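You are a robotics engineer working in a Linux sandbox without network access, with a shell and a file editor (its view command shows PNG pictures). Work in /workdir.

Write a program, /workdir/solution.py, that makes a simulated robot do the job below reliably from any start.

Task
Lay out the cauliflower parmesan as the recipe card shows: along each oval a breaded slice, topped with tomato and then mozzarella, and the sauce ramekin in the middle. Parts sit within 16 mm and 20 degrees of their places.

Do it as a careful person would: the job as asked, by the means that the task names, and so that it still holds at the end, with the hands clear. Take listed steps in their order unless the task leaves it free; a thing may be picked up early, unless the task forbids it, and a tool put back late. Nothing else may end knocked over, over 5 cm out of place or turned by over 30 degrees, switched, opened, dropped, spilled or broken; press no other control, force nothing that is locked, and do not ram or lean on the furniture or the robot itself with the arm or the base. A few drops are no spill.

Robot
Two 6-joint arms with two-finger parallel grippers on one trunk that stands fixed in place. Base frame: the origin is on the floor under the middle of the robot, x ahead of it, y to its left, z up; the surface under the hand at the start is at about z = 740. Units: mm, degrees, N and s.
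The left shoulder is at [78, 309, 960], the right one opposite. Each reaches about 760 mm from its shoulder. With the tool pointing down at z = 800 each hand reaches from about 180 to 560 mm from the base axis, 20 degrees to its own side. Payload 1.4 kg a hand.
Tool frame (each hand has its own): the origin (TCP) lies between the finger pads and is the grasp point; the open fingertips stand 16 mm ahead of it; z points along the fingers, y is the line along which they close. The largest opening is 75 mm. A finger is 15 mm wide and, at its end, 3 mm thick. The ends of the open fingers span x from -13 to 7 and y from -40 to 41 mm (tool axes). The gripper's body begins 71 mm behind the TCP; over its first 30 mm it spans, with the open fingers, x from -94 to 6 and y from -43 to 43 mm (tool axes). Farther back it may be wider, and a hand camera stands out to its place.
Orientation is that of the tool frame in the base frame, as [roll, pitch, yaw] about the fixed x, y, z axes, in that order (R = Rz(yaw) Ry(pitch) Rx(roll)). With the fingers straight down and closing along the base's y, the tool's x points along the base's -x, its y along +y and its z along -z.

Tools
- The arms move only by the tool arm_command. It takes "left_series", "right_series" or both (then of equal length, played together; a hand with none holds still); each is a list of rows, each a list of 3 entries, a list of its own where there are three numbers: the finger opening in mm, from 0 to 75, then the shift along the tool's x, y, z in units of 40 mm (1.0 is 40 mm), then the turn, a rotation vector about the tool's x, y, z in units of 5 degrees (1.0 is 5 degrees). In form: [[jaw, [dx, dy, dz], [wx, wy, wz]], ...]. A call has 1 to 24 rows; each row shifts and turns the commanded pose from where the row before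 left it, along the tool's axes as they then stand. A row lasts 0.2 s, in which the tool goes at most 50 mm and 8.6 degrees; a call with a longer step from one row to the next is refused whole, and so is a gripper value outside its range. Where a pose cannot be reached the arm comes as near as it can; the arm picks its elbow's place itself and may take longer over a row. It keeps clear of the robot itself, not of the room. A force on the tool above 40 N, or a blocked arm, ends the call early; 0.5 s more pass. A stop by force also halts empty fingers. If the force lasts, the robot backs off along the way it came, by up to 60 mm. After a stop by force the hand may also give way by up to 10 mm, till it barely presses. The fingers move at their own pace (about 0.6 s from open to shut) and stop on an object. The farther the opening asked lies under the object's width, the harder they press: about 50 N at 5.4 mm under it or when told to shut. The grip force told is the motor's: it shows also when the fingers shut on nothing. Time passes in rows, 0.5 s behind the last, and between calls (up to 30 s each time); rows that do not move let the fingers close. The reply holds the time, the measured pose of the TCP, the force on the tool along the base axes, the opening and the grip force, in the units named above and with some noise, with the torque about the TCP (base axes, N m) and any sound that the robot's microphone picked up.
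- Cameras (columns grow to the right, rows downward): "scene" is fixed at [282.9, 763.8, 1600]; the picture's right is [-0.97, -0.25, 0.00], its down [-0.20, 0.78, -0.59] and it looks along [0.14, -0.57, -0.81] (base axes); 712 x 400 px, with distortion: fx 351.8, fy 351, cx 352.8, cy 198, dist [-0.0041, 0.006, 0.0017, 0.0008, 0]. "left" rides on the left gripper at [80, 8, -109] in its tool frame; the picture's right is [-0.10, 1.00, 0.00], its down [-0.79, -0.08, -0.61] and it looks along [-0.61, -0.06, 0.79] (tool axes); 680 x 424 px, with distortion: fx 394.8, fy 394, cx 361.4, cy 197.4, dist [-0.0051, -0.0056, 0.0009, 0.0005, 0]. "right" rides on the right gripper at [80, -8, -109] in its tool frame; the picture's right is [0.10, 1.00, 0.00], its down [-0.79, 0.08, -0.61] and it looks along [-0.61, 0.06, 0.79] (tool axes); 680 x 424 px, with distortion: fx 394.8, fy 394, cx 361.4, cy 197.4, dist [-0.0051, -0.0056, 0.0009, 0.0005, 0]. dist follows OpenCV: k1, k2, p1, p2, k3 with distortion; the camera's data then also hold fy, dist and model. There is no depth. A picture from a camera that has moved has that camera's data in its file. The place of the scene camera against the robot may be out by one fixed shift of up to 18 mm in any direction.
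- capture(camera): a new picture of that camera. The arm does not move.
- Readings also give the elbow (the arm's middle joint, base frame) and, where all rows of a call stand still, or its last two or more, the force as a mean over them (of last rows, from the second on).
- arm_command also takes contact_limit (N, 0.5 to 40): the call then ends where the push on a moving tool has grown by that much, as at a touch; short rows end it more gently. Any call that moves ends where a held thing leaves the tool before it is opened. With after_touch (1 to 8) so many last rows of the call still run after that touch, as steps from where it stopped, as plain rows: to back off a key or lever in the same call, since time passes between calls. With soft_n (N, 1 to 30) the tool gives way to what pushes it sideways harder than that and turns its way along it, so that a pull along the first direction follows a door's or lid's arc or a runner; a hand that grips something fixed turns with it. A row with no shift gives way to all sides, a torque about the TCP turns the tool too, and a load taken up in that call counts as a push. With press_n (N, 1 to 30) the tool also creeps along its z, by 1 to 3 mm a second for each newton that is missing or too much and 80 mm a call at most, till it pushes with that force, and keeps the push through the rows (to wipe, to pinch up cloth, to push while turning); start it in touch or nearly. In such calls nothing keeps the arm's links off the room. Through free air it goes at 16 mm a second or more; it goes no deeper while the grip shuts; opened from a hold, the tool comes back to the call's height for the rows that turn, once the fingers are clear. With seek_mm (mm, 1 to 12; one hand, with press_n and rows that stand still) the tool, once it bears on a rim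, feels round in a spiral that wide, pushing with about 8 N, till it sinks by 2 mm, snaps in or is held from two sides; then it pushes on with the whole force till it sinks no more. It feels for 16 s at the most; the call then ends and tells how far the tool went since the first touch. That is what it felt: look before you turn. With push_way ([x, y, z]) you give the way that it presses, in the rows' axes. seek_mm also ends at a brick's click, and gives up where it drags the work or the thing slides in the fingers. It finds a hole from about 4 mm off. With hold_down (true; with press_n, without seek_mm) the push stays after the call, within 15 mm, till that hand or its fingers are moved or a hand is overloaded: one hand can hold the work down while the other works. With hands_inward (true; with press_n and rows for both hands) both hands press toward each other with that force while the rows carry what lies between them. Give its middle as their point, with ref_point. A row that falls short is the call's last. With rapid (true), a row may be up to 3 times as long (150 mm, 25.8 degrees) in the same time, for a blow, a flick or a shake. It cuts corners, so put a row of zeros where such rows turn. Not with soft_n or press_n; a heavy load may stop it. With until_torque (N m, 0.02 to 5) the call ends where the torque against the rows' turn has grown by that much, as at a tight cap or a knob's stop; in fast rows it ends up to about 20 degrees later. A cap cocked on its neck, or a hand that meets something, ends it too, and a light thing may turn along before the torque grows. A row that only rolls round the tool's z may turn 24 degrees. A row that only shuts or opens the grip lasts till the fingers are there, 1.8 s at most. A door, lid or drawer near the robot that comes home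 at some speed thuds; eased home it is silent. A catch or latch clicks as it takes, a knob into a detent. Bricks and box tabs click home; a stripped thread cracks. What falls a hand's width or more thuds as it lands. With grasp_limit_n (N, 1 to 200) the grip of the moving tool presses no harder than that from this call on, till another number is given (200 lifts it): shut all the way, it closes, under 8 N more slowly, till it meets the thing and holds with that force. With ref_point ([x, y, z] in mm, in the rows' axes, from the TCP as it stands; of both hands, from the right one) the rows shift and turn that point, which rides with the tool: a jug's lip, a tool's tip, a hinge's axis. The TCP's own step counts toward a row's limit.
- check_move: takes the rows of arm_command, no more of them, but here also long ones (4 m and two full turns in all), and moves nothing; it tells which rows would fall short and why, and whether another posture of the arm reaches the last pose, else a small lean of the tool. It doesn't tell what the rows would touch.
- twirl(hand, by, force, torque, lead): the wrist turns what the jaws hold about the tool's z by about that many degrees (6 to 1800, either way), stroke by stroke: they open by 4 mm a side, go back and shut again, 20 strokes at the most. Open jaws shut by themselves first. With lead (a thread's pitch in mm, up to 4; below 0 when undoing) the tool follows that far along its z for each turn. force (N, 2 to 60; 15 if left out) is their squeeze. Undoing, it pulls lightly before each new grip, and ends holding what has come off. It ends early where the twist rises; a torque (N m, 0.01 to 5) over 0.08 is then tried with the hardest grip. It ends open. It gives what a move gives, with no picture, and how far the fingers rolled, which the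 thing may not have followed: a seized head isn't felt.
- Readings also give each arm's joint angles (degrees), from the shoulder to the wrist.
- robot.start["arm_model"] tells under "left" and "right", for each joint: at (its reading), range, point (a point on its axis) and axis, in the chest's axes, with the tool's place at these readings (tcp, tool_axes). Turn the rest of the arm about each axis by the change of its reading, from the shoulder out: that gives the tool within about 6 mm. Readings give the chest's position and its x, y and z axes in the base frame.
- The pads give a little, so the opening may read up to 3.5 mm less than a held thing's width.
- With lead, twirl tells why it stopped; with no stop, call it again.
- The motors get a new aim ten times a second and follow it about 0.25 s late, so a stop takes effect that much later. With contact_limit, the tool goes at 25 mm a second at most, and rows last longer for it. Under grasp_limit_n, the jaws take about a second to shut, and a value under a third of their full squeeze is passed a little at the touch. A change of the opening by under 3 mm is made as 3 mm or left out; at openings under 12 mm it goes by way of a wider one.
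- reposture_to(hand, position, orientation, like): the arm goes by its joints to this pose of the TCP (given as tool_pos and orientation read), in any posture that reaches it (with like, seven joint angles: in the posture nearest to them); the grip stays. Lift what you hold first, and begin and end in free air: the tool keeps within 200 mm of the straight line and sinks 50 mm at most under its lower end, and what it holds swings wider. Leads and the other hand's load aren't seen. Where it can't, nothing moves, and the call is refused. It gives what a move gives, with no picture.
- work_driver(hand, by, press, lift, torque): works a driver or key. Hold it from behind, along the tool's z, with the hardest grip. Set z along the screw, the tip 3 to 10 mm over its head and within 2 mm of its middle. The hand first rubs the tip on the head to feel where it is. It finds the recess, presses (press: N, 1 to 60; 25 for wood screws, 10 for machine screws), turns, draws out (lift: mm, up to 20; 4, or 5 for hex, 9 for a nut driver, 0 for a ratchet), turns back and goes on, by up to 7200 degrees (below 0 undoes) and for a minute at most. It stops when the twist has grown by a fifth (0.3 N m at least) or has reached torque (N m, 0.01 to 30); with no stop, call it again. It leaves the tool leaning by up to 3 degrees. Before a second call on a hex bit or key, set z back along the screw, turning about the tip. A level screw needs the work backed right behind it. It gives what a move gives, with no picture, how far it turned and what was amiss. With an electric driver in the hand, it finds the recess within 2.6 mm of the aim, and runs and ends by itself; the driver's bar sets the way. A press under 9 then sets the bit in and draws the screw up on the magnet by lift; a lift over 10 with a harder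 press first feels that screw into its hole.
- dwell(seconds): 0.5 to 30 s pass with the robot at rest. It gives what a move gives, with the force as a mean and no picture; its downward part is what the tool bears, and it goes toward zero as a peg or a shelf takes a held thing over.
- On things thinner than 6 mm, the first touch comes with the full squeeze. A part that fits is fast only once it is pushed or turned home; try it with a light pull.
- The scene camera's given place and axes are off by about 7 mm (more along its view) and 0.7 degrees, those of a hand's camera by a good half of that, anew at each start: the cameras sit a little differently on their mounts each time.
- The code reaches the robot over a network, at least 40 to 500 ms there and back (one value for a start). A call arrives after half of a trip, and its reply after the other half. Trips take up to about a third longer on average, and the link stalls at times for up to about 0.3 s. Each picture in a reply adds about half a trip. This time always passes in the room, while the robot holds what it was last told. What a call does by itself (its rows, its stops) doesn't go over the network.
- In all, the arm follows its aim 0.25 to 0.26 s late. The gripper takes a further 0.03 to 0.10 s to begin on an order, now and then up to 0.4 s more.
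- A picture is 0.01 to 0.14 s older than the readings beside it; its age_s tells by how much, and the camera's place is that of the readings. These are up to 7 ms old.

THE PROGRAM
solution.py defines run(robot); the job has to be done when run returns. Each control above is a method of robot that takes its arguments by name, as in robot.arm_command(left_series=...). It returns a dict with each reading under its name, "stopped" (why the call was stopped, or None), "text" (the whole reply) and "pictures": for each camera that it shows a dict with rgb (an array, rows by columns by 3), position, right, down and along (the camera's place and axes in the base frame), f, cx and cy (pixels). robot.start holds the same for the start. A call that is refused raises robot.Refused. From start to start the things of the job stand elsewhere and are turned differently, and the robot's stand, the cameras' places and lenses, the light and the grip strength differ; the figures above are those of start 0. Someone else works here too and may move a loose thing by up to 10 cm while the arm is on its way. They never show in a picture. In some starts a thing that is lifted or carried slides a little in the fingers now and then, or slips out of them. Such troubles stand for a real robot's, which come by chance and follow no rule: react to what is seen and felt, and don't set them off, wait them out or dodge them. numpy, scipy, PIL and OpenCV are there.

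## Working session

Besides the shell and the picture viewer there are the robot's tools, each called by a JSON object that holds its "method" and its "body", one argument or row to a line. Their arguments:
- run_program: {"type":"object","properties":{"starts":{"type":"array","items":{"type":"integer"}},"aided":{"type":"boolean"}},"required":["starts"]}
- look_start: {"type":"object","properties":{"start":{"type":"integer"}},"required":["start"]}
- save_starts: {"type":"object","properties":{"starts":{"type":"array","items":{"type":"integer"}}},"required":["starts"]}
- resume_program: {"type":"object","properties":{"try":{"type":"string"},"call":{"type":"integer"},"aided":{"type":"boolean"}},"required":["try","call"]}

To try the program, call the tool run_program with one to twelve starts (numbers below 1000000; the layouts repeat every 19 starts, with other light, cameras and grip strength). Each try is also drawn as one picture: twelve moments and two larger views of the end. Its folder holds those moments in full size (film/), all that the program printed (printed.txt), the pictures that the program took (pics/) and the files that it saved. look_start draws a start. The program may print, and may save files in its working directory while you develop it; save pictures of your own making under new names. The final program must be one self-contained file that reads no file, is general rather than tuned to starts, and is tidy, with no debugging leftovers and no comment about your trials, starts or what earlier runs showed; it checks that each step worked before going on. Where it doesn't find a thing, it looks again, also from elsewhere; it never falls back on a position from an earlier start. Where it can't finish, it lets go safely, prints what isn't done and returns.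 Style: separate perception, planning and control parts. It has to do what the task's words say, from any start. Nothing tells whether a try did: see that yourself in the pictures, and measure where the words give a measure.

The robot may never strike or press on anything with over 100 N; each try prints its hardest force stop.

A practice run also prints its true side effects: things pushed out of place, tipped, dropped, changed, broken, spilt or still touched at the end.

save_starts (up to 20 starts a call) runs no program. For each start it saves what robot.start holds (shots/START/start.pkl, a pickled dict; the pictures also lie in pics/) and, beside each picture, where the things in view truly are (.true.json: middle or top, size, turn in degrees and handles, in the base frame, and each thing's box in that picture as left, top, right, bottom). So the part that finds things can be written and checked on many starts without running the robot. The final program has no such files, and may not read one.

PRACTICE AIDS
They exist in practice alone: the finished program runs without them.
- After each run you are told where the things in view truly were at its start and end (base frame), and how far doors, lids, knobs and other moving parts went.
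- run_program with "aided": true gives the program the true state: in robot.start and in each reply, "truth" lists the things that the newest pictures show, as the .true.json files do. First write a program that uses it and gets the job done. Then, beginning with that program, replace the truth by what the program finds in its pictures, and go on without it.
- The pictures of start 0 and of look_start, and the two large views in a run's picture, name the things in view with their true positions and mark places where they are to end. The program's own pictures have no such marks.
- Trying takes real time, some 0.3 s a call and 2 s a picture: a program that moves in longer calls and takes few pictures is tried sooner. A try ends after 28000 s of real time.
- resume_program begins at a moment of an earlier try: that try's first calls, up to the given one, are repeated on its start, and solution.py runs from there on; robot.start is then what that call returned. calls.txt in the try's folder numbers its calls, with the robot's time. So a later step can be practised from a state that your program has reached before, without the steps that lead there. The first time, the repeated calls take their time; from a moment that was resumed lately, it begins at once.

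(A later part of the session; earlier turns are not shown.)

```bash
        self.position, self.axes = self.model.camera(self.joints, self.drive)
        self.hidden = self.lens.hidden(self.model.mount(), self.opening, self.load)
        self.channels = {}

    def project(self, points):
        return self.lens.project(points, self.position, self.axes)

    def channel(self, weights):
        """A mix of the logarithms of red, green and blue; a step in it is the same in sun and shade."""
        if weights not in self.channels:
            self.channels[weights] = np.where(self.hidden > 0, np.nan, self.logs @ np.float32(weights))
        return self.channels[weights]

    def shows(self, points):
        """How plainly it shows these points; 0 where it doesn't."""
        return (sample(self.hidden, self.project(points)) < 0.5) * plainness(points - self.position)

    def behind(self, points, things):
        """Which points are covered by any of the things."""
        covered = np.zeros(len(points), bool)
        for thing in things:
            for z in np.linspace(thing.z, thing.top, 3):
                share = (z - points[:, 2:]) / (self.position[2] - points[:, 2:])
                crossing = points + share * (self.position - points)
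                covered |= (share[:, 0] >= 0) & (thing.gap(crossing[:, :2]) < 1)
        return covered


'''+s[b:]
open(p,'w').write(s)

p='/workdir/src/p4_sheet.py'; s=open(p).read()
s=s.replace('''    share: float
    stay: int = 0


def fit_pattern(view, sheet, slack, covered=None):
    """Fit the camera's pose to the printed lines, beginning where `sheet` would show them.

    `slack` is how far (mm, degrees) the camera may be from where it is thought to be.
    `covered` tells which of the pattern's points are known to be out of sight.
    """
''','''    share: float
    stay: int = 0

    def sheet(self, near_yaw):
        """The sheet's pose by the arm's present calibration."""
        position, axes = self.model.camera(self.joints, self.drive)
        to_base = axes @ self.axes.T
        yaw = near_yaw + wrap(bearing(to_base[:2, 0]) - near_yaw)
        return Pan(SHEET_SIZE, (position - to_base @ self.position)[:2], yaw)


# How far the camera may be from where it is thought to be, in the sheet's frame: shift and turn.
UNCALIBRATED, CALIBRATED = np.array([15, 15, 15, 3, 3, 3.0]), np.array([6, 6, 2, 0.3, 0.3, 1.5])


def fit_pattern(view, sheet, slack, things=()):
    """Fit the camera's pose to the printed lines, beginning where `sheet` would show them."""
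''')
s=s.replace('''    keep = np.ones(len(PATTERN), bool) if covered is None else ~covered
''','''    keep = ~view.behind(at_height(sheet.place(PATTERN), FLOOR_Z), things)
''')
s=s.replace("prior = np.diag(1 / np.repeat(slack, 3) ** 2)","prior = np.diag(1 / slack ** 2)")
s=s.replace('''    light = ground > np.percentile(green[~view.hidden], 95) - 1.1
    lines = cv2.GaussianBlur(np.clip((ground - green - 0.06) / 0.15, 0, 1) * light * ~view.hidden, (0, 0), 1.5)
    places = np.asarray(around) + grid(half + 160, half + 160, step)
''','''    light = (ground > np.percentile(green[view.hidden == 0], 95) - 1.1) & (view.hidden == 0)
    lines = cv2.GaussianBlur(np.clip((ground - green - 0.06) / 0.15, 0, 1) * light, (0, 0), 1.5)
    places = around + grid(half + 160, half + 160, step)
    places = places.reshape(round(len(places) ** 0.5), -1, 2)
''')
s=s.replace("np.add.at(stencil, tuple((np.round(turned(PATTERN, yaw) * scale / step).astype(int) + 60).T), 1)",
 "np.add.at(stencil, tuple(np.round(turned(PATTERN, yaw) * scale / step).astype(int).T[::-1] + 60), 1)")
s=s.replace('''class Calibration:
    """Fits both arms' errors and the sheet's pose to all sightings of the pattern.
''','''def best_sighting(view, guesses, slack, things=(), least=50):
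    """The fit that finds most of the lines, if it finds enough of them."""
    fits = [fit_pattern(view, sheet, slack, things) for sheet in guesses]
    good = [fit for fit in fits if fit and fit.count >= least and fit.share > 0.65]
    return max(good, key=lambda fit: fit.count, default=None)


class Calibration:
    """Fits both arms' errors and the sheet's pose to all sightings of the pattern.
''')
s=s.replace('''    The time between two moves of the sheet is a stay; each stay has a pose of its own.
''','''    The time between two moves of the sheet is a stay; each stay has a pose of its own.
    Landmarks, things seen from several sides, carry the fit to where the sheet is not.
''')
s=s.replace("self.sightings, self.stays, self.fingers = [], [], {}","self.sightings, self.stays, self.fingers, self.landmarks = [], [], {}, []")
a=s.index('    def add(self, sighting):'); b=s.index('    def _adopt')
s=s[:a]+'''    def add_landmarks(self, tracks):
        """Each track is one round thing, as a list of the views of one arm with what they found."""
        for track in tracks:
            z = track[0][1].z + track[0][1].kind.height / 2
            rows = [(view.joints, view.drive, (at_height(found.xy, z) - view.position) @ view.axes)
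                    for view, found in track]
            self.landmarks.append((track[0][0].model, z, *(np.array(column) for column in zip(*rows))))
        self._adopt(self._solve(self.sightings, self.stays))

    def add(self, sighting):
        seen = sighting.sheet(self.stays[-1][2] if self.stays else -45.0)
        sightings = self.sightings + [sighting]
        sighting.stay = len(self.stays)
        fit = self._solve(sightings, self.stays + [np.r_[seen.xy, seen.yaw]])
        if self.stays:
            sighting.stay -= 1
            unmoved = self._solve(sightings, self.stays)
            if 2 * (unmoved.cost - fit.cost) < self.MOVED:
                fit = unmoved
            else:
                sighting.stay += 1
        self.sightings = sightings
        self._adopt(fit)

'''+s[b:]
s=s.replace('''                    parts.append(apply(whitener, np.hstack([shift, spin])).ravel())
''','''                    parts.append(apply(whitener, np.hstack([shift, spin])).ravel())
            for model, z, joints, drive, rays in self.landmarks:
                position, axes = model.camera(joints, drive, all_errors[self.models.index(model)])
                rays = apply(axes, rays)
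                reach = (z - position[:, 2:]) / rays[:, 2:]
                xy = position[:, :2] + reach * rays[:, :2]
                parts.append(((xy - xy.mean(0)) * plainness(rays)[:, None]).ravel())
''')
s=s.replace("    def _whitener(self","    def _whitener(self")
open(p,'w').write(s)
EOF
cat > src/p5_parts.py <<'EOF'

# ======================================================================================
# Perception: parts and trays
# ======================================================================================

def outline_normals(outline):
    along = np.roll(outline, -1, 0) - np.roll(outline, 1, 0)
    return turned(along, -90) / np.linalg.norm(along, axis=1, keepdims=True)


def edge_score(views, kind, xy, yaw, z, gap, every=1):
    """How well things at `xy` explain the pictures: 1 for a clear edge all round, 0 for none.

    The score fades where less than 60 % of the outline is in sight.
    """
    normals = turned(outline_normals(kind.outline)[::every], yaw)
    points = xy[..., None, :] + turned(kind.outline[::every], yaw)
    total, count, seen = 0.0, 0.0, False
    for view in views:
        near_side = (((view.position[:2] - points) * normals).sum(-1) > 0) & kind.shows_side
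        level = np.where(near_side, z + 1.0, z + kind.height - 0.5)
        inside, outside = (sample(view.channel(kind.channel), view.project(at_height(points + way * normals, level)))
                           for way in (-gap, gap))
        step = np.tanh((inside - outside) / kind.contrast)
        weight = np.isfinite(step) * plainness(at_height(points, z) - view.position)
        total = total + (np.nan_to_num(step) * weight).sum(-1)
        count = count + weight.sum(-1)
        seen = seen | (weight > 0)
    return total / np.maximum(count, 1e-6) * np.minimum(seen.mean(-1) / 0.6, 1)


def best_pose(views, kind, xy, yaws, z, half, step, gap):
    places = xy + grid(half, half, step)
    scores = np.array([edge_score(views, kind, places, yaw, z, gap) for yaw in yaws])
    turn_index, place_index = np.unravel_index(scores.argmax(), scores.shape)
    return Thing(kind, places[place_index], wrap(yaws[turn_index]), z, float(scores.max()))


def refine(view, kind, xy, z):
    """The best pose within a few millimetres; for a slice, both ways round are tried."""
    if kind.round:
        found = best_pose([view], kind, xy, [0.0], z, 5, 1.0, 1.5)
        return replace(best_pose([view], kind, found.xy, [0.0], z, 1.5, 0.3, 0.7), score=found.score)
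    rough = best_pose([view], kind, xy, np.arange(0, 360, 12.0), z, 6, 3.0, 4.0)
    ways = []
    for way in (0, 180):
        found = best_pose([view], kind, rough.xy, rough.yaw + way + np.arange(-12, 13, 4), z, 6, 1.5, 2.0)
        ways.append(best_pose([view], kind, found.xy, found.yaw + np.arange(-3, 4), z, 1.5, 0.5, 1.5))
    return max(ways, key=lambda thing: thing.score)


def top_colour(view, xy, z, radius=11.0):
    """Redness and yellowness (logarithms of ratios) of the ground round `xy` at height `z`."""
    pixels = view.project(at_height(xy[..., None, :] + circle(radius, 6), z))
    values = np.stack([sample(view.channel(mix), pixels) for mix in ((1, -1, 0), (0, 1, -1))])
    count = np.isfinite(values).sum(-1)
    return np.where(count > 0, np.nansum(values, -1) / np.maximum(count, 1), np.nan)


def has_colour(kind, red, yellow):
    if kind is MOZZARELLA:
        return (np.abs(red - 0.05) < 0.2) & (np.abs(yellow - 0.15) < 0.25)
    if kind in (SLICE, RAW_SLICE):
        return (yellow > 0.3) & (np.abs(red - 0.2) < 0.35)
    return red > 0.4


def find_in(view, kind, places, z):
    """All things of a kind that one view shows at height `z` near any of `places`, the clearest first."""
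    threshold, top = 0.62 if kind.round else 0.5, z + min(kind.height, 28)
    places = places[view.shows(at_height(places, top)) > 0.1]
    places = places[has_colour(kind, *top_colour(view, places, top))]
    if not len(places):
        return []
    yaws = [0.0] if kind.round else np.arange(0, 180, 30.0)
    scores = np.max([edge_score([view], kind, places, yaw, z, 3.0 if kind.round else 6.0, 2) for yaw in yaws], 0)
    found = []
    for _ in range(10):
        best = scores.argmax()
        if scores[best] < 0.35:
            break
        thing = refine(view, kind, places[best], z)
        if thing.score > threshold and all(thing.distance(other) > 35 for other in found):
            found.append(replace(thing, redness=top_colour(view, thing.xy, top)[0]))
        scores[np.linalg.norm(places - places[best], axis=1) < (30 if thing.score > threshold else 12)] = -1
    return sorted(found, key=lambda thing: -thing.score)


def find_tracks(views, kind, places, z, spread=9.0):
    """Group what the views find; a track lists the views of one thing, each with what it found."""
    finds = [(view, thing) for view in views for thing in find_in(view, kind, places, z)]
    tracks = []
    while finds:
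        groups = [[find for find in finds if find[1].distance(thing) < spread] for _, thing in finds]
        tracks.append(max(groups, key=lambda group: sum(thing.score for _, thing in group)))
        finds = [find for find in finds if find[1].distance(tracks[-1][0][1]) > 25]
    return tracks


def sight_of(view, thing):
    """How plainly a view shows a thing; 0 if much of its outline is out of sight."""
    shown = view.shows(at_height(thing.outline, thing.top))
    return shown.mean() if (shown > 0).mean() > 0.7 else 0.0


def find(views, kind, places, z, witnesses=1):
    """The things on which enough views agree, the best attested first."""
    things = []
    for track in find_tracks(views, kind, places, z):
        found = [thing for _, thing in track]
        weights = np.array([(sight_of(view, thing) + 0.05) * thing.score ** 2 for view, thing in track])
        xy = weights @ [thing.xy for thing in found] / weights.sum()
        ways = heading(np.array([thing.yaw for thing in found]))
        axis = bearing(weights @ heading(2 * bearing(ways))) / 2
        yaw = wrap(axis + 180 * (weights @ ways @ heading(axis) < 0))
        thing = Thing(kind, xy, yaw, z, redness=float(np.nanmedian([thing.redness for thing in found])))
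        could_see = sum(sight_of(view, thing) > 0.3 for view in views)
        thing.score = sum(thing.score for thing in found) / max(could_see, len(found))
        if len(found) >= witnesses and thing.score > 0.25:
            things.append(thing)
    return sorted(things, key=lambda thing: -thing.score)


def tray_outline():
    half_x, half_y = np.array(TRAY_SIZE) / 2
    xs, ys = np.linspace(20 - half_x, half_x - 20, 14), np.linspace(20 - half_y, half_y - 20, 10)
    return np.array([(half_x, y) for y in ys] + [(x, half_y) for x in xs[::-1]]
                    + [(-half_x, y) for y in ys[::-1]] + [(x, -half_y) for x in xs])


TRAY = Kind("tray", 2, tray_outline(), RIM_Z - TABLE_Z, (-1, 0, 1), 0.25, shows_side=False, round=False)


def find_tray(views, around, half):
    """The pale tray on the wooden table whose middle is within `half` of `around`."""
    found = best_pose(views, TRAY, around, np.arange(-90, 90, 5.0), TABLE_Z, half, 10.0, 10.0)
    for half, step, spin in ((12, 4.0, 1.5), (4.5, 1.5, 0.5)):
        found = best_pose(views, TRAY, found.xy, found.yaw + spin * np.arange(-3, 4), TABLE_Z, half, step, step + 1.5)
    return Pan(TRAY_SIZE, found.xy, found.yaw) if found.score > 0.45 else None

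EOF
cat > src/p6_plan.py <<'EOF'

# ======================================================================================
# Planning
# ======================================================================================

TRAVEL_Z = 820.0        # of the TCP: the fingertips pass over a finished stack
LEANS = np.arange(0.0, 51.0, 5.0)
PAD = np.array([-0.5, 0.0, 10.5])       # the middle of where the fingers press, in the tool frame
ALLOWED_SHIFT, ALLOWED_TURN = 16.0, 20.0
RELAY_COST = 4.0

# A finger's corners as (x, thickness, z) in the tool frame.
FINGER_CORNERS = np.array([(6.5, 3, 16), (-5.5, 3, 16), (-13, 4.5, 6), (6.5, 6, -5), (-23, 6, -5), (6.5, 10, -20),
                           (-38, 10, -20), (6.5, 17, -35), (-60, 17, -35), (6.5, 25, -50), (-94, 10, -45)])


def opening_for(kind):
    return min(kind.width + 19.0, 75.0)


def hand_shape(opening):
    """Points on the fingers, the gripper's body and the camera, in the tool frame."""
    fingers = [on_finger(FINGER_CORNERS, opening, sign) for sign in (1, -1)]
    body = list(itertools.product((-94, 6), (-43, 43), (-71,)))
    camera = list(itertools.product((66, 96), (-22, 0, 22), (-124, -96)))
    return np.vstack(fingers + [body, camera])


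def travel_height(kind=None):
    return TRAVEL_Z + (kind.tip_height if kind else 0.0)


def sweep(start, goal, side, step):
    """Poses from one to another, begun and ended gently; the wrist goes straight."""
    ends = np.array([start, goal])
    wrists = ends[:, :3] - frame(ends)[1] @ WRIST_TO_TCP
    rolls = wrap(ends[:, 3] - bearing(wrists - arm_base(side)))
    length = max(np.linalg.norm(wrists[1] - wrists[0]) / step, abs(rolls[1] - rolls[0]) / 6,
                 abs(goal[4] - start[4]) / 4)
    shares = (1 - np.cos(np.linspace(0, np.pi, int(1.5 * length) + 3)[1:])) / 2
    wrist = wrists[0] + shares[:, None] * (wrists[1] - wrists[0])
    yaw = rolls[0] + shares * (rolls[1] - rolls[0]) + bearing(wrist - arm_base(side))
    lean = start[4] + shares * (goal[4] - start[4])
    return hand_pose(wrist + hand_axes(yaw, lean) @ WRIST_TO_TCP, yaw, lean)


def parking_pose(side):
    return np.array([260.0, 470.0 * side, 950.0, 40.0 * side, 0.0])


def viewpoint(world, arm, xy, z, worth, heights, tried=(), like=None):
    """The pose from which the arm's camera best shows the points, each weighed by its worth.

    It differs from the poses `tried` and resembles the pose `like`. A hand that holds
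    something keeps its lean.
    """
    count, side = 6000, arm.model.side
    draw = np.random.default_rng(len(tried))
    points = at_height(xy, z)
    aim = points[draw.choice(len(points), count, p=worth / worth.sum())]
    yaw = bearing(aim - arm_base(side)) + draw.uniform(-110, 110, count)
    lean = np.full(count, arm.pose[4]) if arm.held else draw.uniform(-15, 35, count)
    axes, mount = hand_axes(yaw, lean), arm.model.mount()
    pixel = draw.uniform((-0.5, -0.35, 1), (0.5, 0.05, 1), (count, 3))
    ray, to_camera = apply(axes, pixel @ mount[1].T), axes @ mount[0]
    height = draw.uniform(*heights, count) + to_camera[:, 2] - z
    poses = hand_pose(aim + ray * (height / ray[:, 2])[:, None] - to_camera, yaw, lean)

    poses = poses[joint_room(inverse(*frame(poses), side)) > 8]
    hand = carried(hand_shape(75.0), poses)
    apart = np.min([np.linalg.norm(hand[..., :2] - part[:2], axis=-1)
                    for part in (arm_base(-side), parking_pose(-side))], (0, 2))
    poses = poses[(world.leeway(hand).min(1) > 0) & (apart > 200)]
    if not len(poses):
        return None
    pixels = arm.lens.project(from_hand(points, poses), *mount)
    in_sight = sample(arm.lens.hidden(mount, arm.opening, arm.load), pixels) < 0.5
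    in_sight &= (np.abs(pixels / arm.lens.shape[::-1] - 0.5) < 0.47).all(-1)
    merit = (in_sight * plainness(points - carried(mount[0][None], poses))) @ worth / worth.sum()
    if merit.max() == 0:
        return None
    merit /= merit.max()

    def unlikeness(pose):
        offset = poses - pose
        offset[:, 3] = wrap(offset[:, 3])
        return np.linalg.norm(offset / [300, 300, 300, 70, 35], axis=1)

    if len(tried):
        merit *= 0.4 + np.minimum(np.min([unlikeness(pose) for pose in tried], 0), 1)
    if like is not None:
        merit -= 0.12 * unlikeness(like)
    return poses[merit.argmax()]


@dataclass
class Transfer:
    """One hand takes a part at the pose `pick` and sets it on `place` at the pose `put`."""
    hand: str
    part: Thing
    place: Thing
    pick: np.ndarray
    put: np.ndarray
    cost: float


class Grips:
    """How well a hand can hold a part at each of several places.

    `costs` and `poses` are indexed by place, by the way round that a slice lies in
    the hand, and by lean. A part stays level as long as the last two don't change.
    """

    def __init__(self, world, hand, part, places):
        kind, side = part.kind, SIDES[hand]
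        self.hand, self.places = hand, places
        foot = np.array([at_height(place.xy, place.z) for place in places])[:, None, None, None]
        turns = np.arange(0.0, 360.0, 10.0)[None] if kind.round else np.array([[0.0], [180.0]])
        yaw = np.array([place.yaw for place in places])[:, None, None, None] + turns[..., None]
        yaw, lean = np.broadcast_arrays(yaw, LEANS)
        axes = hand_axes(yaw, lean)
        to_tips = (axes @ FINGER_CORNERS[0] * [0, 0, 1]) + (axes @ PAD * [1, 1, 0])
        poses = hand_pose(foot + [0, 0, kind.tip_height] - to_tips, yaw, lean)

        room = np.min([joint_room(inverse(pose[..., :3], axes, side))
                       for pose in (poses, at_least(poses, travel_height(kind)))], 0)
        fits = room > 3
        hand_points = carried(hand_shape(opening_for(kind)), poses[fits])
        level = np.broadcast_to(foot[..., 2], fits.shape)[fits][:, None]
        clearance = world.clearance(hand_points, level, part).min(-1, initial=np.inf)
        leeway = world.leeway(hand_points).min(-1, initial=np.inf)
        roll = wrap(yaw - bearing(foot - arm_base(side)))[fits]
        costs = np.full(fits.shape, np.inf)
        costs[fits] = ((np.maximum(14 - room[fits], 0) / 7) ** 2 + (np.maximum(9 - clearance, 0) / 3) ** 2
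                       + np.maximum(-leeway, 0) / 10 + ((lean[fits] - 5) / 28) ** 2 + (roll / 180) ** 2)
        costs[fits] += np.where(clearance < -2, np.inf, 0)
        best = costs.argmin(2)[:, :, None]
        self.costs = np.take_along_axis(costs, best, 2)[:, :, 0]
        self.poses = np.take_along_axis(poses, best[..., None], 2)[:, :, 0]

    def costs_from(self, index):
        """The cost of a transfer between one place and each of the others."""
        return (self.costs[index] + self.costs).min((1, 2))

    def transfer(self, goal):
        """From the first place, where the part lies, to another."""
        costs = self.costs[0] + self.costs[goal]
        best = np.unravel_index(costs.argmin(), costs.shape)
        return Transfer(self.hand, self.places[0], self.places[goal],
                        self.poses[0][best], self.poses[goal][best], costs[best])


def direct_transfer(world, part, place, hands=SIDES):
    return min((Grips(world, hand, part, [part, place]).transfer(1) for hand in hands), key=lambda way: way.cost)


def spare_places(world, part, keep_off):
    """Free places on the pans where a part can be set down for a while."""
    xy = np.vstack([pan.area(14.0 if part.kind.round else 22.0) for pan in world.pans])
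    places = []
    for yaw in [0.0] if part.kind.round else np.arange(0.0, 360.0, 15.0):
        outlines = xy[:, None] + turned(part.kind.outline[::2], yaw)
        free = world.clearance(at_height(outlines, FLOOR_Z), FLOOR_Z, part).min(1) > 9
        free &= (world.ground(outlines) == FLOOR_Z).all(1)
        for place in keep_off:
            free &= place.gap(outlines).min(1) > 14
        places += [Thing(part.kind, point, yaw) for point in xy[free]]
    return places


def route(world, part, place):
    """The first transfer on the best way to a place: straight there, or by a spare place."""
    direct = direct_transfer(world, part, place)
    if direct.cost < RELAY_COST:
        return direct
    spares = spare_places(world, part, [])
    grips = [Grips(world, hand, part, [part, place] + spares) for hand in SIDES]
    onward = np.min([own.costs_from(1) for own in grips], 0)
    costs = np.array([own.costs_from(0) + onward for own in grips])[:, 2:] + RELAY_COST
    if costs.min(initial=np.inf) >= direct.cost:
        return direct
    hand, index = np.unravel_index(costs.argmin(), costs.shape)
    return replace(grips[hand].transfer(index + 2), cost=costs.min())


def put_aside(world, thing, place):
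    """A transfer that takes a thing out of the way of a place."""
    spares = spare_places(world, thing, [place, thing])
    grips = [Grips(world, hand, thing, [thing] + spares) for hand in SIDES]
    costs = np.array([own.costs_from(0) + [thing.distance(other) / 100 for other in own.places] for own in grips])
    costs[:, 0] = np.inf
    hand, index = np.unravel_index(costs.argmin(), costs.shape)
    return replace(grips[hand].transfer(index), cost=costs.min())


def places_for(world, kind):
    """Where the card shows the parts of a kind; all slices point the same way."""
    sheet = world.sheet
    if kind is RAMEKIN:
        return [Thing(kind, sheet.xy)]
    z = FLOOR_Z + sum(layer.height for layer in LAYERS[:LAYERS.index(kind)])
    return [Thing(kind, xy, sheet.yaw, z) for xy in sheet.place(OVAL_CENTRES)]


def misplacement(part, place):
    """How far a part is off a place, as a share of what the task allows."""
    spin = 0.0 if part.kind.round else abs(wrap(part.yaw - place.yaw, 180))
    return max(part.distance(place) / ALLOWED_SHIFT, spin / ALLOWED_TURN, abs(part.z - place.z) / 5)


def sits(world, part, place):
    """Whether it may stay. A part that is easily corrected is held to a closer measure."""
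    return misplacement(part, place) < (0.85 if world.above(part) or part.tries > 2 else 0.5)


def open_work(world, kind):
    """The parts of a kind that are not on a place, and the places that have no part."""
    parts, places = world.of_kind(kind), places_for(world, kind)
    return ([part for part in parts if not any(sits(world, part, place) for place in places)],
            [place for place in places if not any(sits(world, part, place) for part in parts)])


def transfer_toward(world, part, place):
    """The next transfer that brings a part nearer to its place, or frees the one or the other."""
    in_the_way = world.above(part) + [thing for thing in world.things if thing is not part
                                      and thing.top > place.z + 5 and thing.gap(place.outline).min() < 0]
    if in_the_way:
        thing = max(in_the_way, key=lambda thing: thing.top)
        while world.above(thing):
            thing = world.above(thing)[0]
        return put_aside(world, thing, place)
    other_way_round = replace(place, yaw=place.yaw + 180)
    if part.distance(place) < 30 and abs(wrap(part.yaw - other_way_round.yaw)) < 45 and part.tries:
        place, other_way_round = other_way_round, place
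    transfer = route(world, part, place)
    if transfer.cost > 4 * RELAY_COST and not part.kind.round:
        transfer = min(transfer, route(world, part, other_way_round), key=lambda way: way.cost)
    return transfer


def next_transfer(world):
    """What to do next, in the card's order; None when all is in place."""
    for kind in RECIPE:
        parts, places = open_work(world, kind)
        if not places:
            continue
        if not parts:
            raise Surprise(f"a {kind.name} is missing")
        costs = np.array([np.min([Grips(world, hand, part, [part] + places).costs_from(0)[1:] for hand in SIDES], 0)
                          for part in parts])
        distances = np.array([[part.distance(place) for place in places] for part in parts])
        costs = np.minimum(costs, 2 * RELAY_COST) + (distances / 400) ** 2 - 20 * (distances < 40)
        costs -= 10 * (world.sheet.depth(np.array([part.xy for part in parts])) > 0)[:, None]
        for row, column in sorted(zip(*linear_sum_assignment(costs)), key=lambda pair: costs[pair]):
            transfer = transfer_toward(world, parts[row], places[column])
            if np.isfinite(transfer.cost):
                return transfer
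        raise Failure(f"no hand can bring a {kind.name} to its place")
    return None

EOF
cat > t7.py <<'EOF'
from lib import *
import json
def world_of(st):
    T={}
    for f in glob.glob(f'shots/{st}/**/*.true.json',recursive=True):
        d=json.load(open(f)); d=d if isinstance(d,list) else d.get('things',d)
        for t in d: T[(t['name'],tuple(t['centre']))]=t
    w=World(); K={'bread':SLICE,'unbre':RAW_SLICE,'tomat':TOMATO,'vegan':MOZZARELLA,'sauce':RAMEKIN}; w.card=None
    for t in T.values():
        c=np.array(t['centre'][:2]); n=t['name']
        if n[:5] in K: w.things.append(Thing(K[n[:5]],c,t['yaw']))
        elif 'tray' in n: w.trays.append(Pan(TRAY_SIZE,c,t['yaw']+90))
        elif 'sheet' in n: w.sheet=Pan(SHEET_SIZE,c,wrap(t['yaw']+45,180)-45)
        elif 'card' in n: w.card=t
    return w
if __name__=='__main__':
  for st in map(int,sys.argv[1:]):
    w=world_of(st); t0=time.time(); out=[]
    try:
        for i in range(40):
            m=next_transfer(w)
            if m is None: break
            out.append('%s%s%d:%.0f'%(m.part.kind.name[0],m.hand[0].upper(),m.pick[4],m.cost)+('' if any(misplacement(m.place,p)<.1 for p in places_for(w,m.part.kind)) else '*'))
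            m.part.lies_at(m.place)
    except Exception as e: out.append(repr(e))
    print(st,len(w.things),len(w.trays),'%.0fs'%(time.time()-t0),' '.join(out),[int(wrap(t.yaw-w.sheet.yaw)) for t in w.of_kind(SLICE)],flush=True)
EOF
(python t7.py 0 1 2 3 4 5 6 7 8 9 > tmp/o1 2>&1 & python t7.py 10 11 12 13 14 15 16 17 18 > tmp/o2 2>&1; wait); cat tmp/o1 tmp/o2
```

```text
0 13 2 1s bL5:0 bL15:1 bL20:1 bL0:3 tR20:1 tL25:1 tL30:2 tR40:3 mL15:0 mR20:1 mR40:3 mL40:3 sL30:2 [0, 0, 0, 0]
1 13 2 2s bL5:0 bL0:0 bL5:0 bL5:5* bL5:0 tL5:0 tR15:0 tR5:0 tL5:0 mL5:0 mR5:0 mR15:0 mL15:0 sL5:0 [0, 0, 0, 0]
2 13 2 1s bL15:0 bL5:0 bL15:1 bL40:4 tL15:0 tL10:0 tR35:2 tL35:2 mL5:0 mL25:1 mL25:1 mR35:2 sL35:2 [0, 0, 0, 0]
3 13 2 1s bL5:0 bL5:0 bL5:0 bL10:1 tR10:0 tR5:0 tR25:1 tL35:2 mR5:0 mR10:0 mL20:1 mR25:1 sL5:0 [0, 0, 0, 0]
4 13 2 1s bL5:0 bL5:0 bL0:1 bL30:2 tR5:0 tR25:1 tR30:2 tL30:2 mR5:0 mL20:1 mR25:1 mR30:2 sL15:0 [0, 0, 0, 0]
5 14 1 3s bL5:0 bL5:0 bL0:0 bL5:5* bL5:0 tL5:0 tR15:1 tL5:1 tR35:10 mL5:0 mR15:0 mL20:1 mR35:10 sL5:0 [0, 0, 0, 0]
6 13 2 1s bL5:0 bL15:0 bL0:1 bL5:5* bL20:1 tL20:1 tR20:1 tL15:0 tR35:2 mL5:0 mR20:1 mL25:1 mL30:2 sL25:1 [0, 0, 0, 0]
7 13 2 1s bL5:0 bL25:1 bL5:5* bL5:0 bL5:5* bL15:1 tL15:0 tL10:0 tR30:2 tL35:3 mL5:0 mL25:1 mL25:1 mR30:2 sL25:1 [0, 0, 0, 0]
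8 13 2 1s bL5:0 bL5:0 bL15:1 bL5:0 tL10:0 tL5:0 tR30:2 tL30:2 mL5:0 mL15:0 mL20:1 mR30:2 sL20:1 [0, 0, 0, 0]
9 13 2 1s bL5:0 bL10:0 bL0:1 bL5:5* bL15:1 tL15:0 tR10:0 tL15:0 tR30:2 mL5:0 mR5:0 mL25:1 mR30:2 sL5:0 [0, 0, 0, 0]
10 14 1 3s bL5:0 bL5:0 bL5:1 bL5:0 tR5:0 tR5:0 tL10:0 tR35:5 mR5:0 mR5:0 mL5:0 mR35:4 sL5:0 [0, 0, 0, 0]
11 13 2 1s bL5:0 bL5:0 bL5:0 bL5:0 tL5:0 tR10:0 tR20:1 tL5:0 mR10:0 mL5:0 mR20:1 mL15:0 sL5:0 [0, 0, 0, 0]
12 13 2 1s bL5:0 bL5:0 bL5:0 bL5:0 tR15:0 tR5:0 tL5:0 tL5:0 mR5:0 mL5:0 mR15:0 mL20:1 sL5:0 [0, 0, 0, 0]
13 13 2 1s bL0:1 bL5:0 bL0:1 bL30:2 tR15:0 tL30:2 tL30:2 tR35:2 mR15:0 mL15:0 mR35:2 mR35:2 sL15:0 [0, 0, 0, 0]
14 14 1 4s bL5:0 bL5:0 bL5:0 bL10:0 tL5:0 tR35:4 tL35:5 tR45:16 mL5:0 mL20:1 mL35:4 mR45:15 sL10:0 [0, 0, 0, 0]
15 13 2 1s bL5:0 bL5:0 bL5:0 bL5:1 tR10:0 tR5:0 tL10:0 tL15:0 mR10:0 mR5:0 mL5:0 mL25:1 sL5:0 [0, 0, 0, 0]
16 13 2 2s bL5:0 bL5:0 bL5:1 bL35:3 tR25:1 tL25:1 tL25:1 tR45:4 mL10:0 mR25:1 mL35:2 mL35:3 sL20:1 [0, 0, 0, 0]
17 13 2 1s bL5:0 bL5:0 bL5:0 bL10:0 tR5:0 tR15:0 tR25:1 tL30:2 mR5:0 mR15:0 mL15:0 mR25:1 sL20:1 [0, 0, 0, 0]
18 13 2 1s bL5:0 bL5:0 bL5:0 bL25:1 tR5:0 tR20:1 tL25:1 tL25:1 mR5:0 mL15:0 mR20:1 mR35:2 sL5:0 [0, 0, 0, 0]
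```

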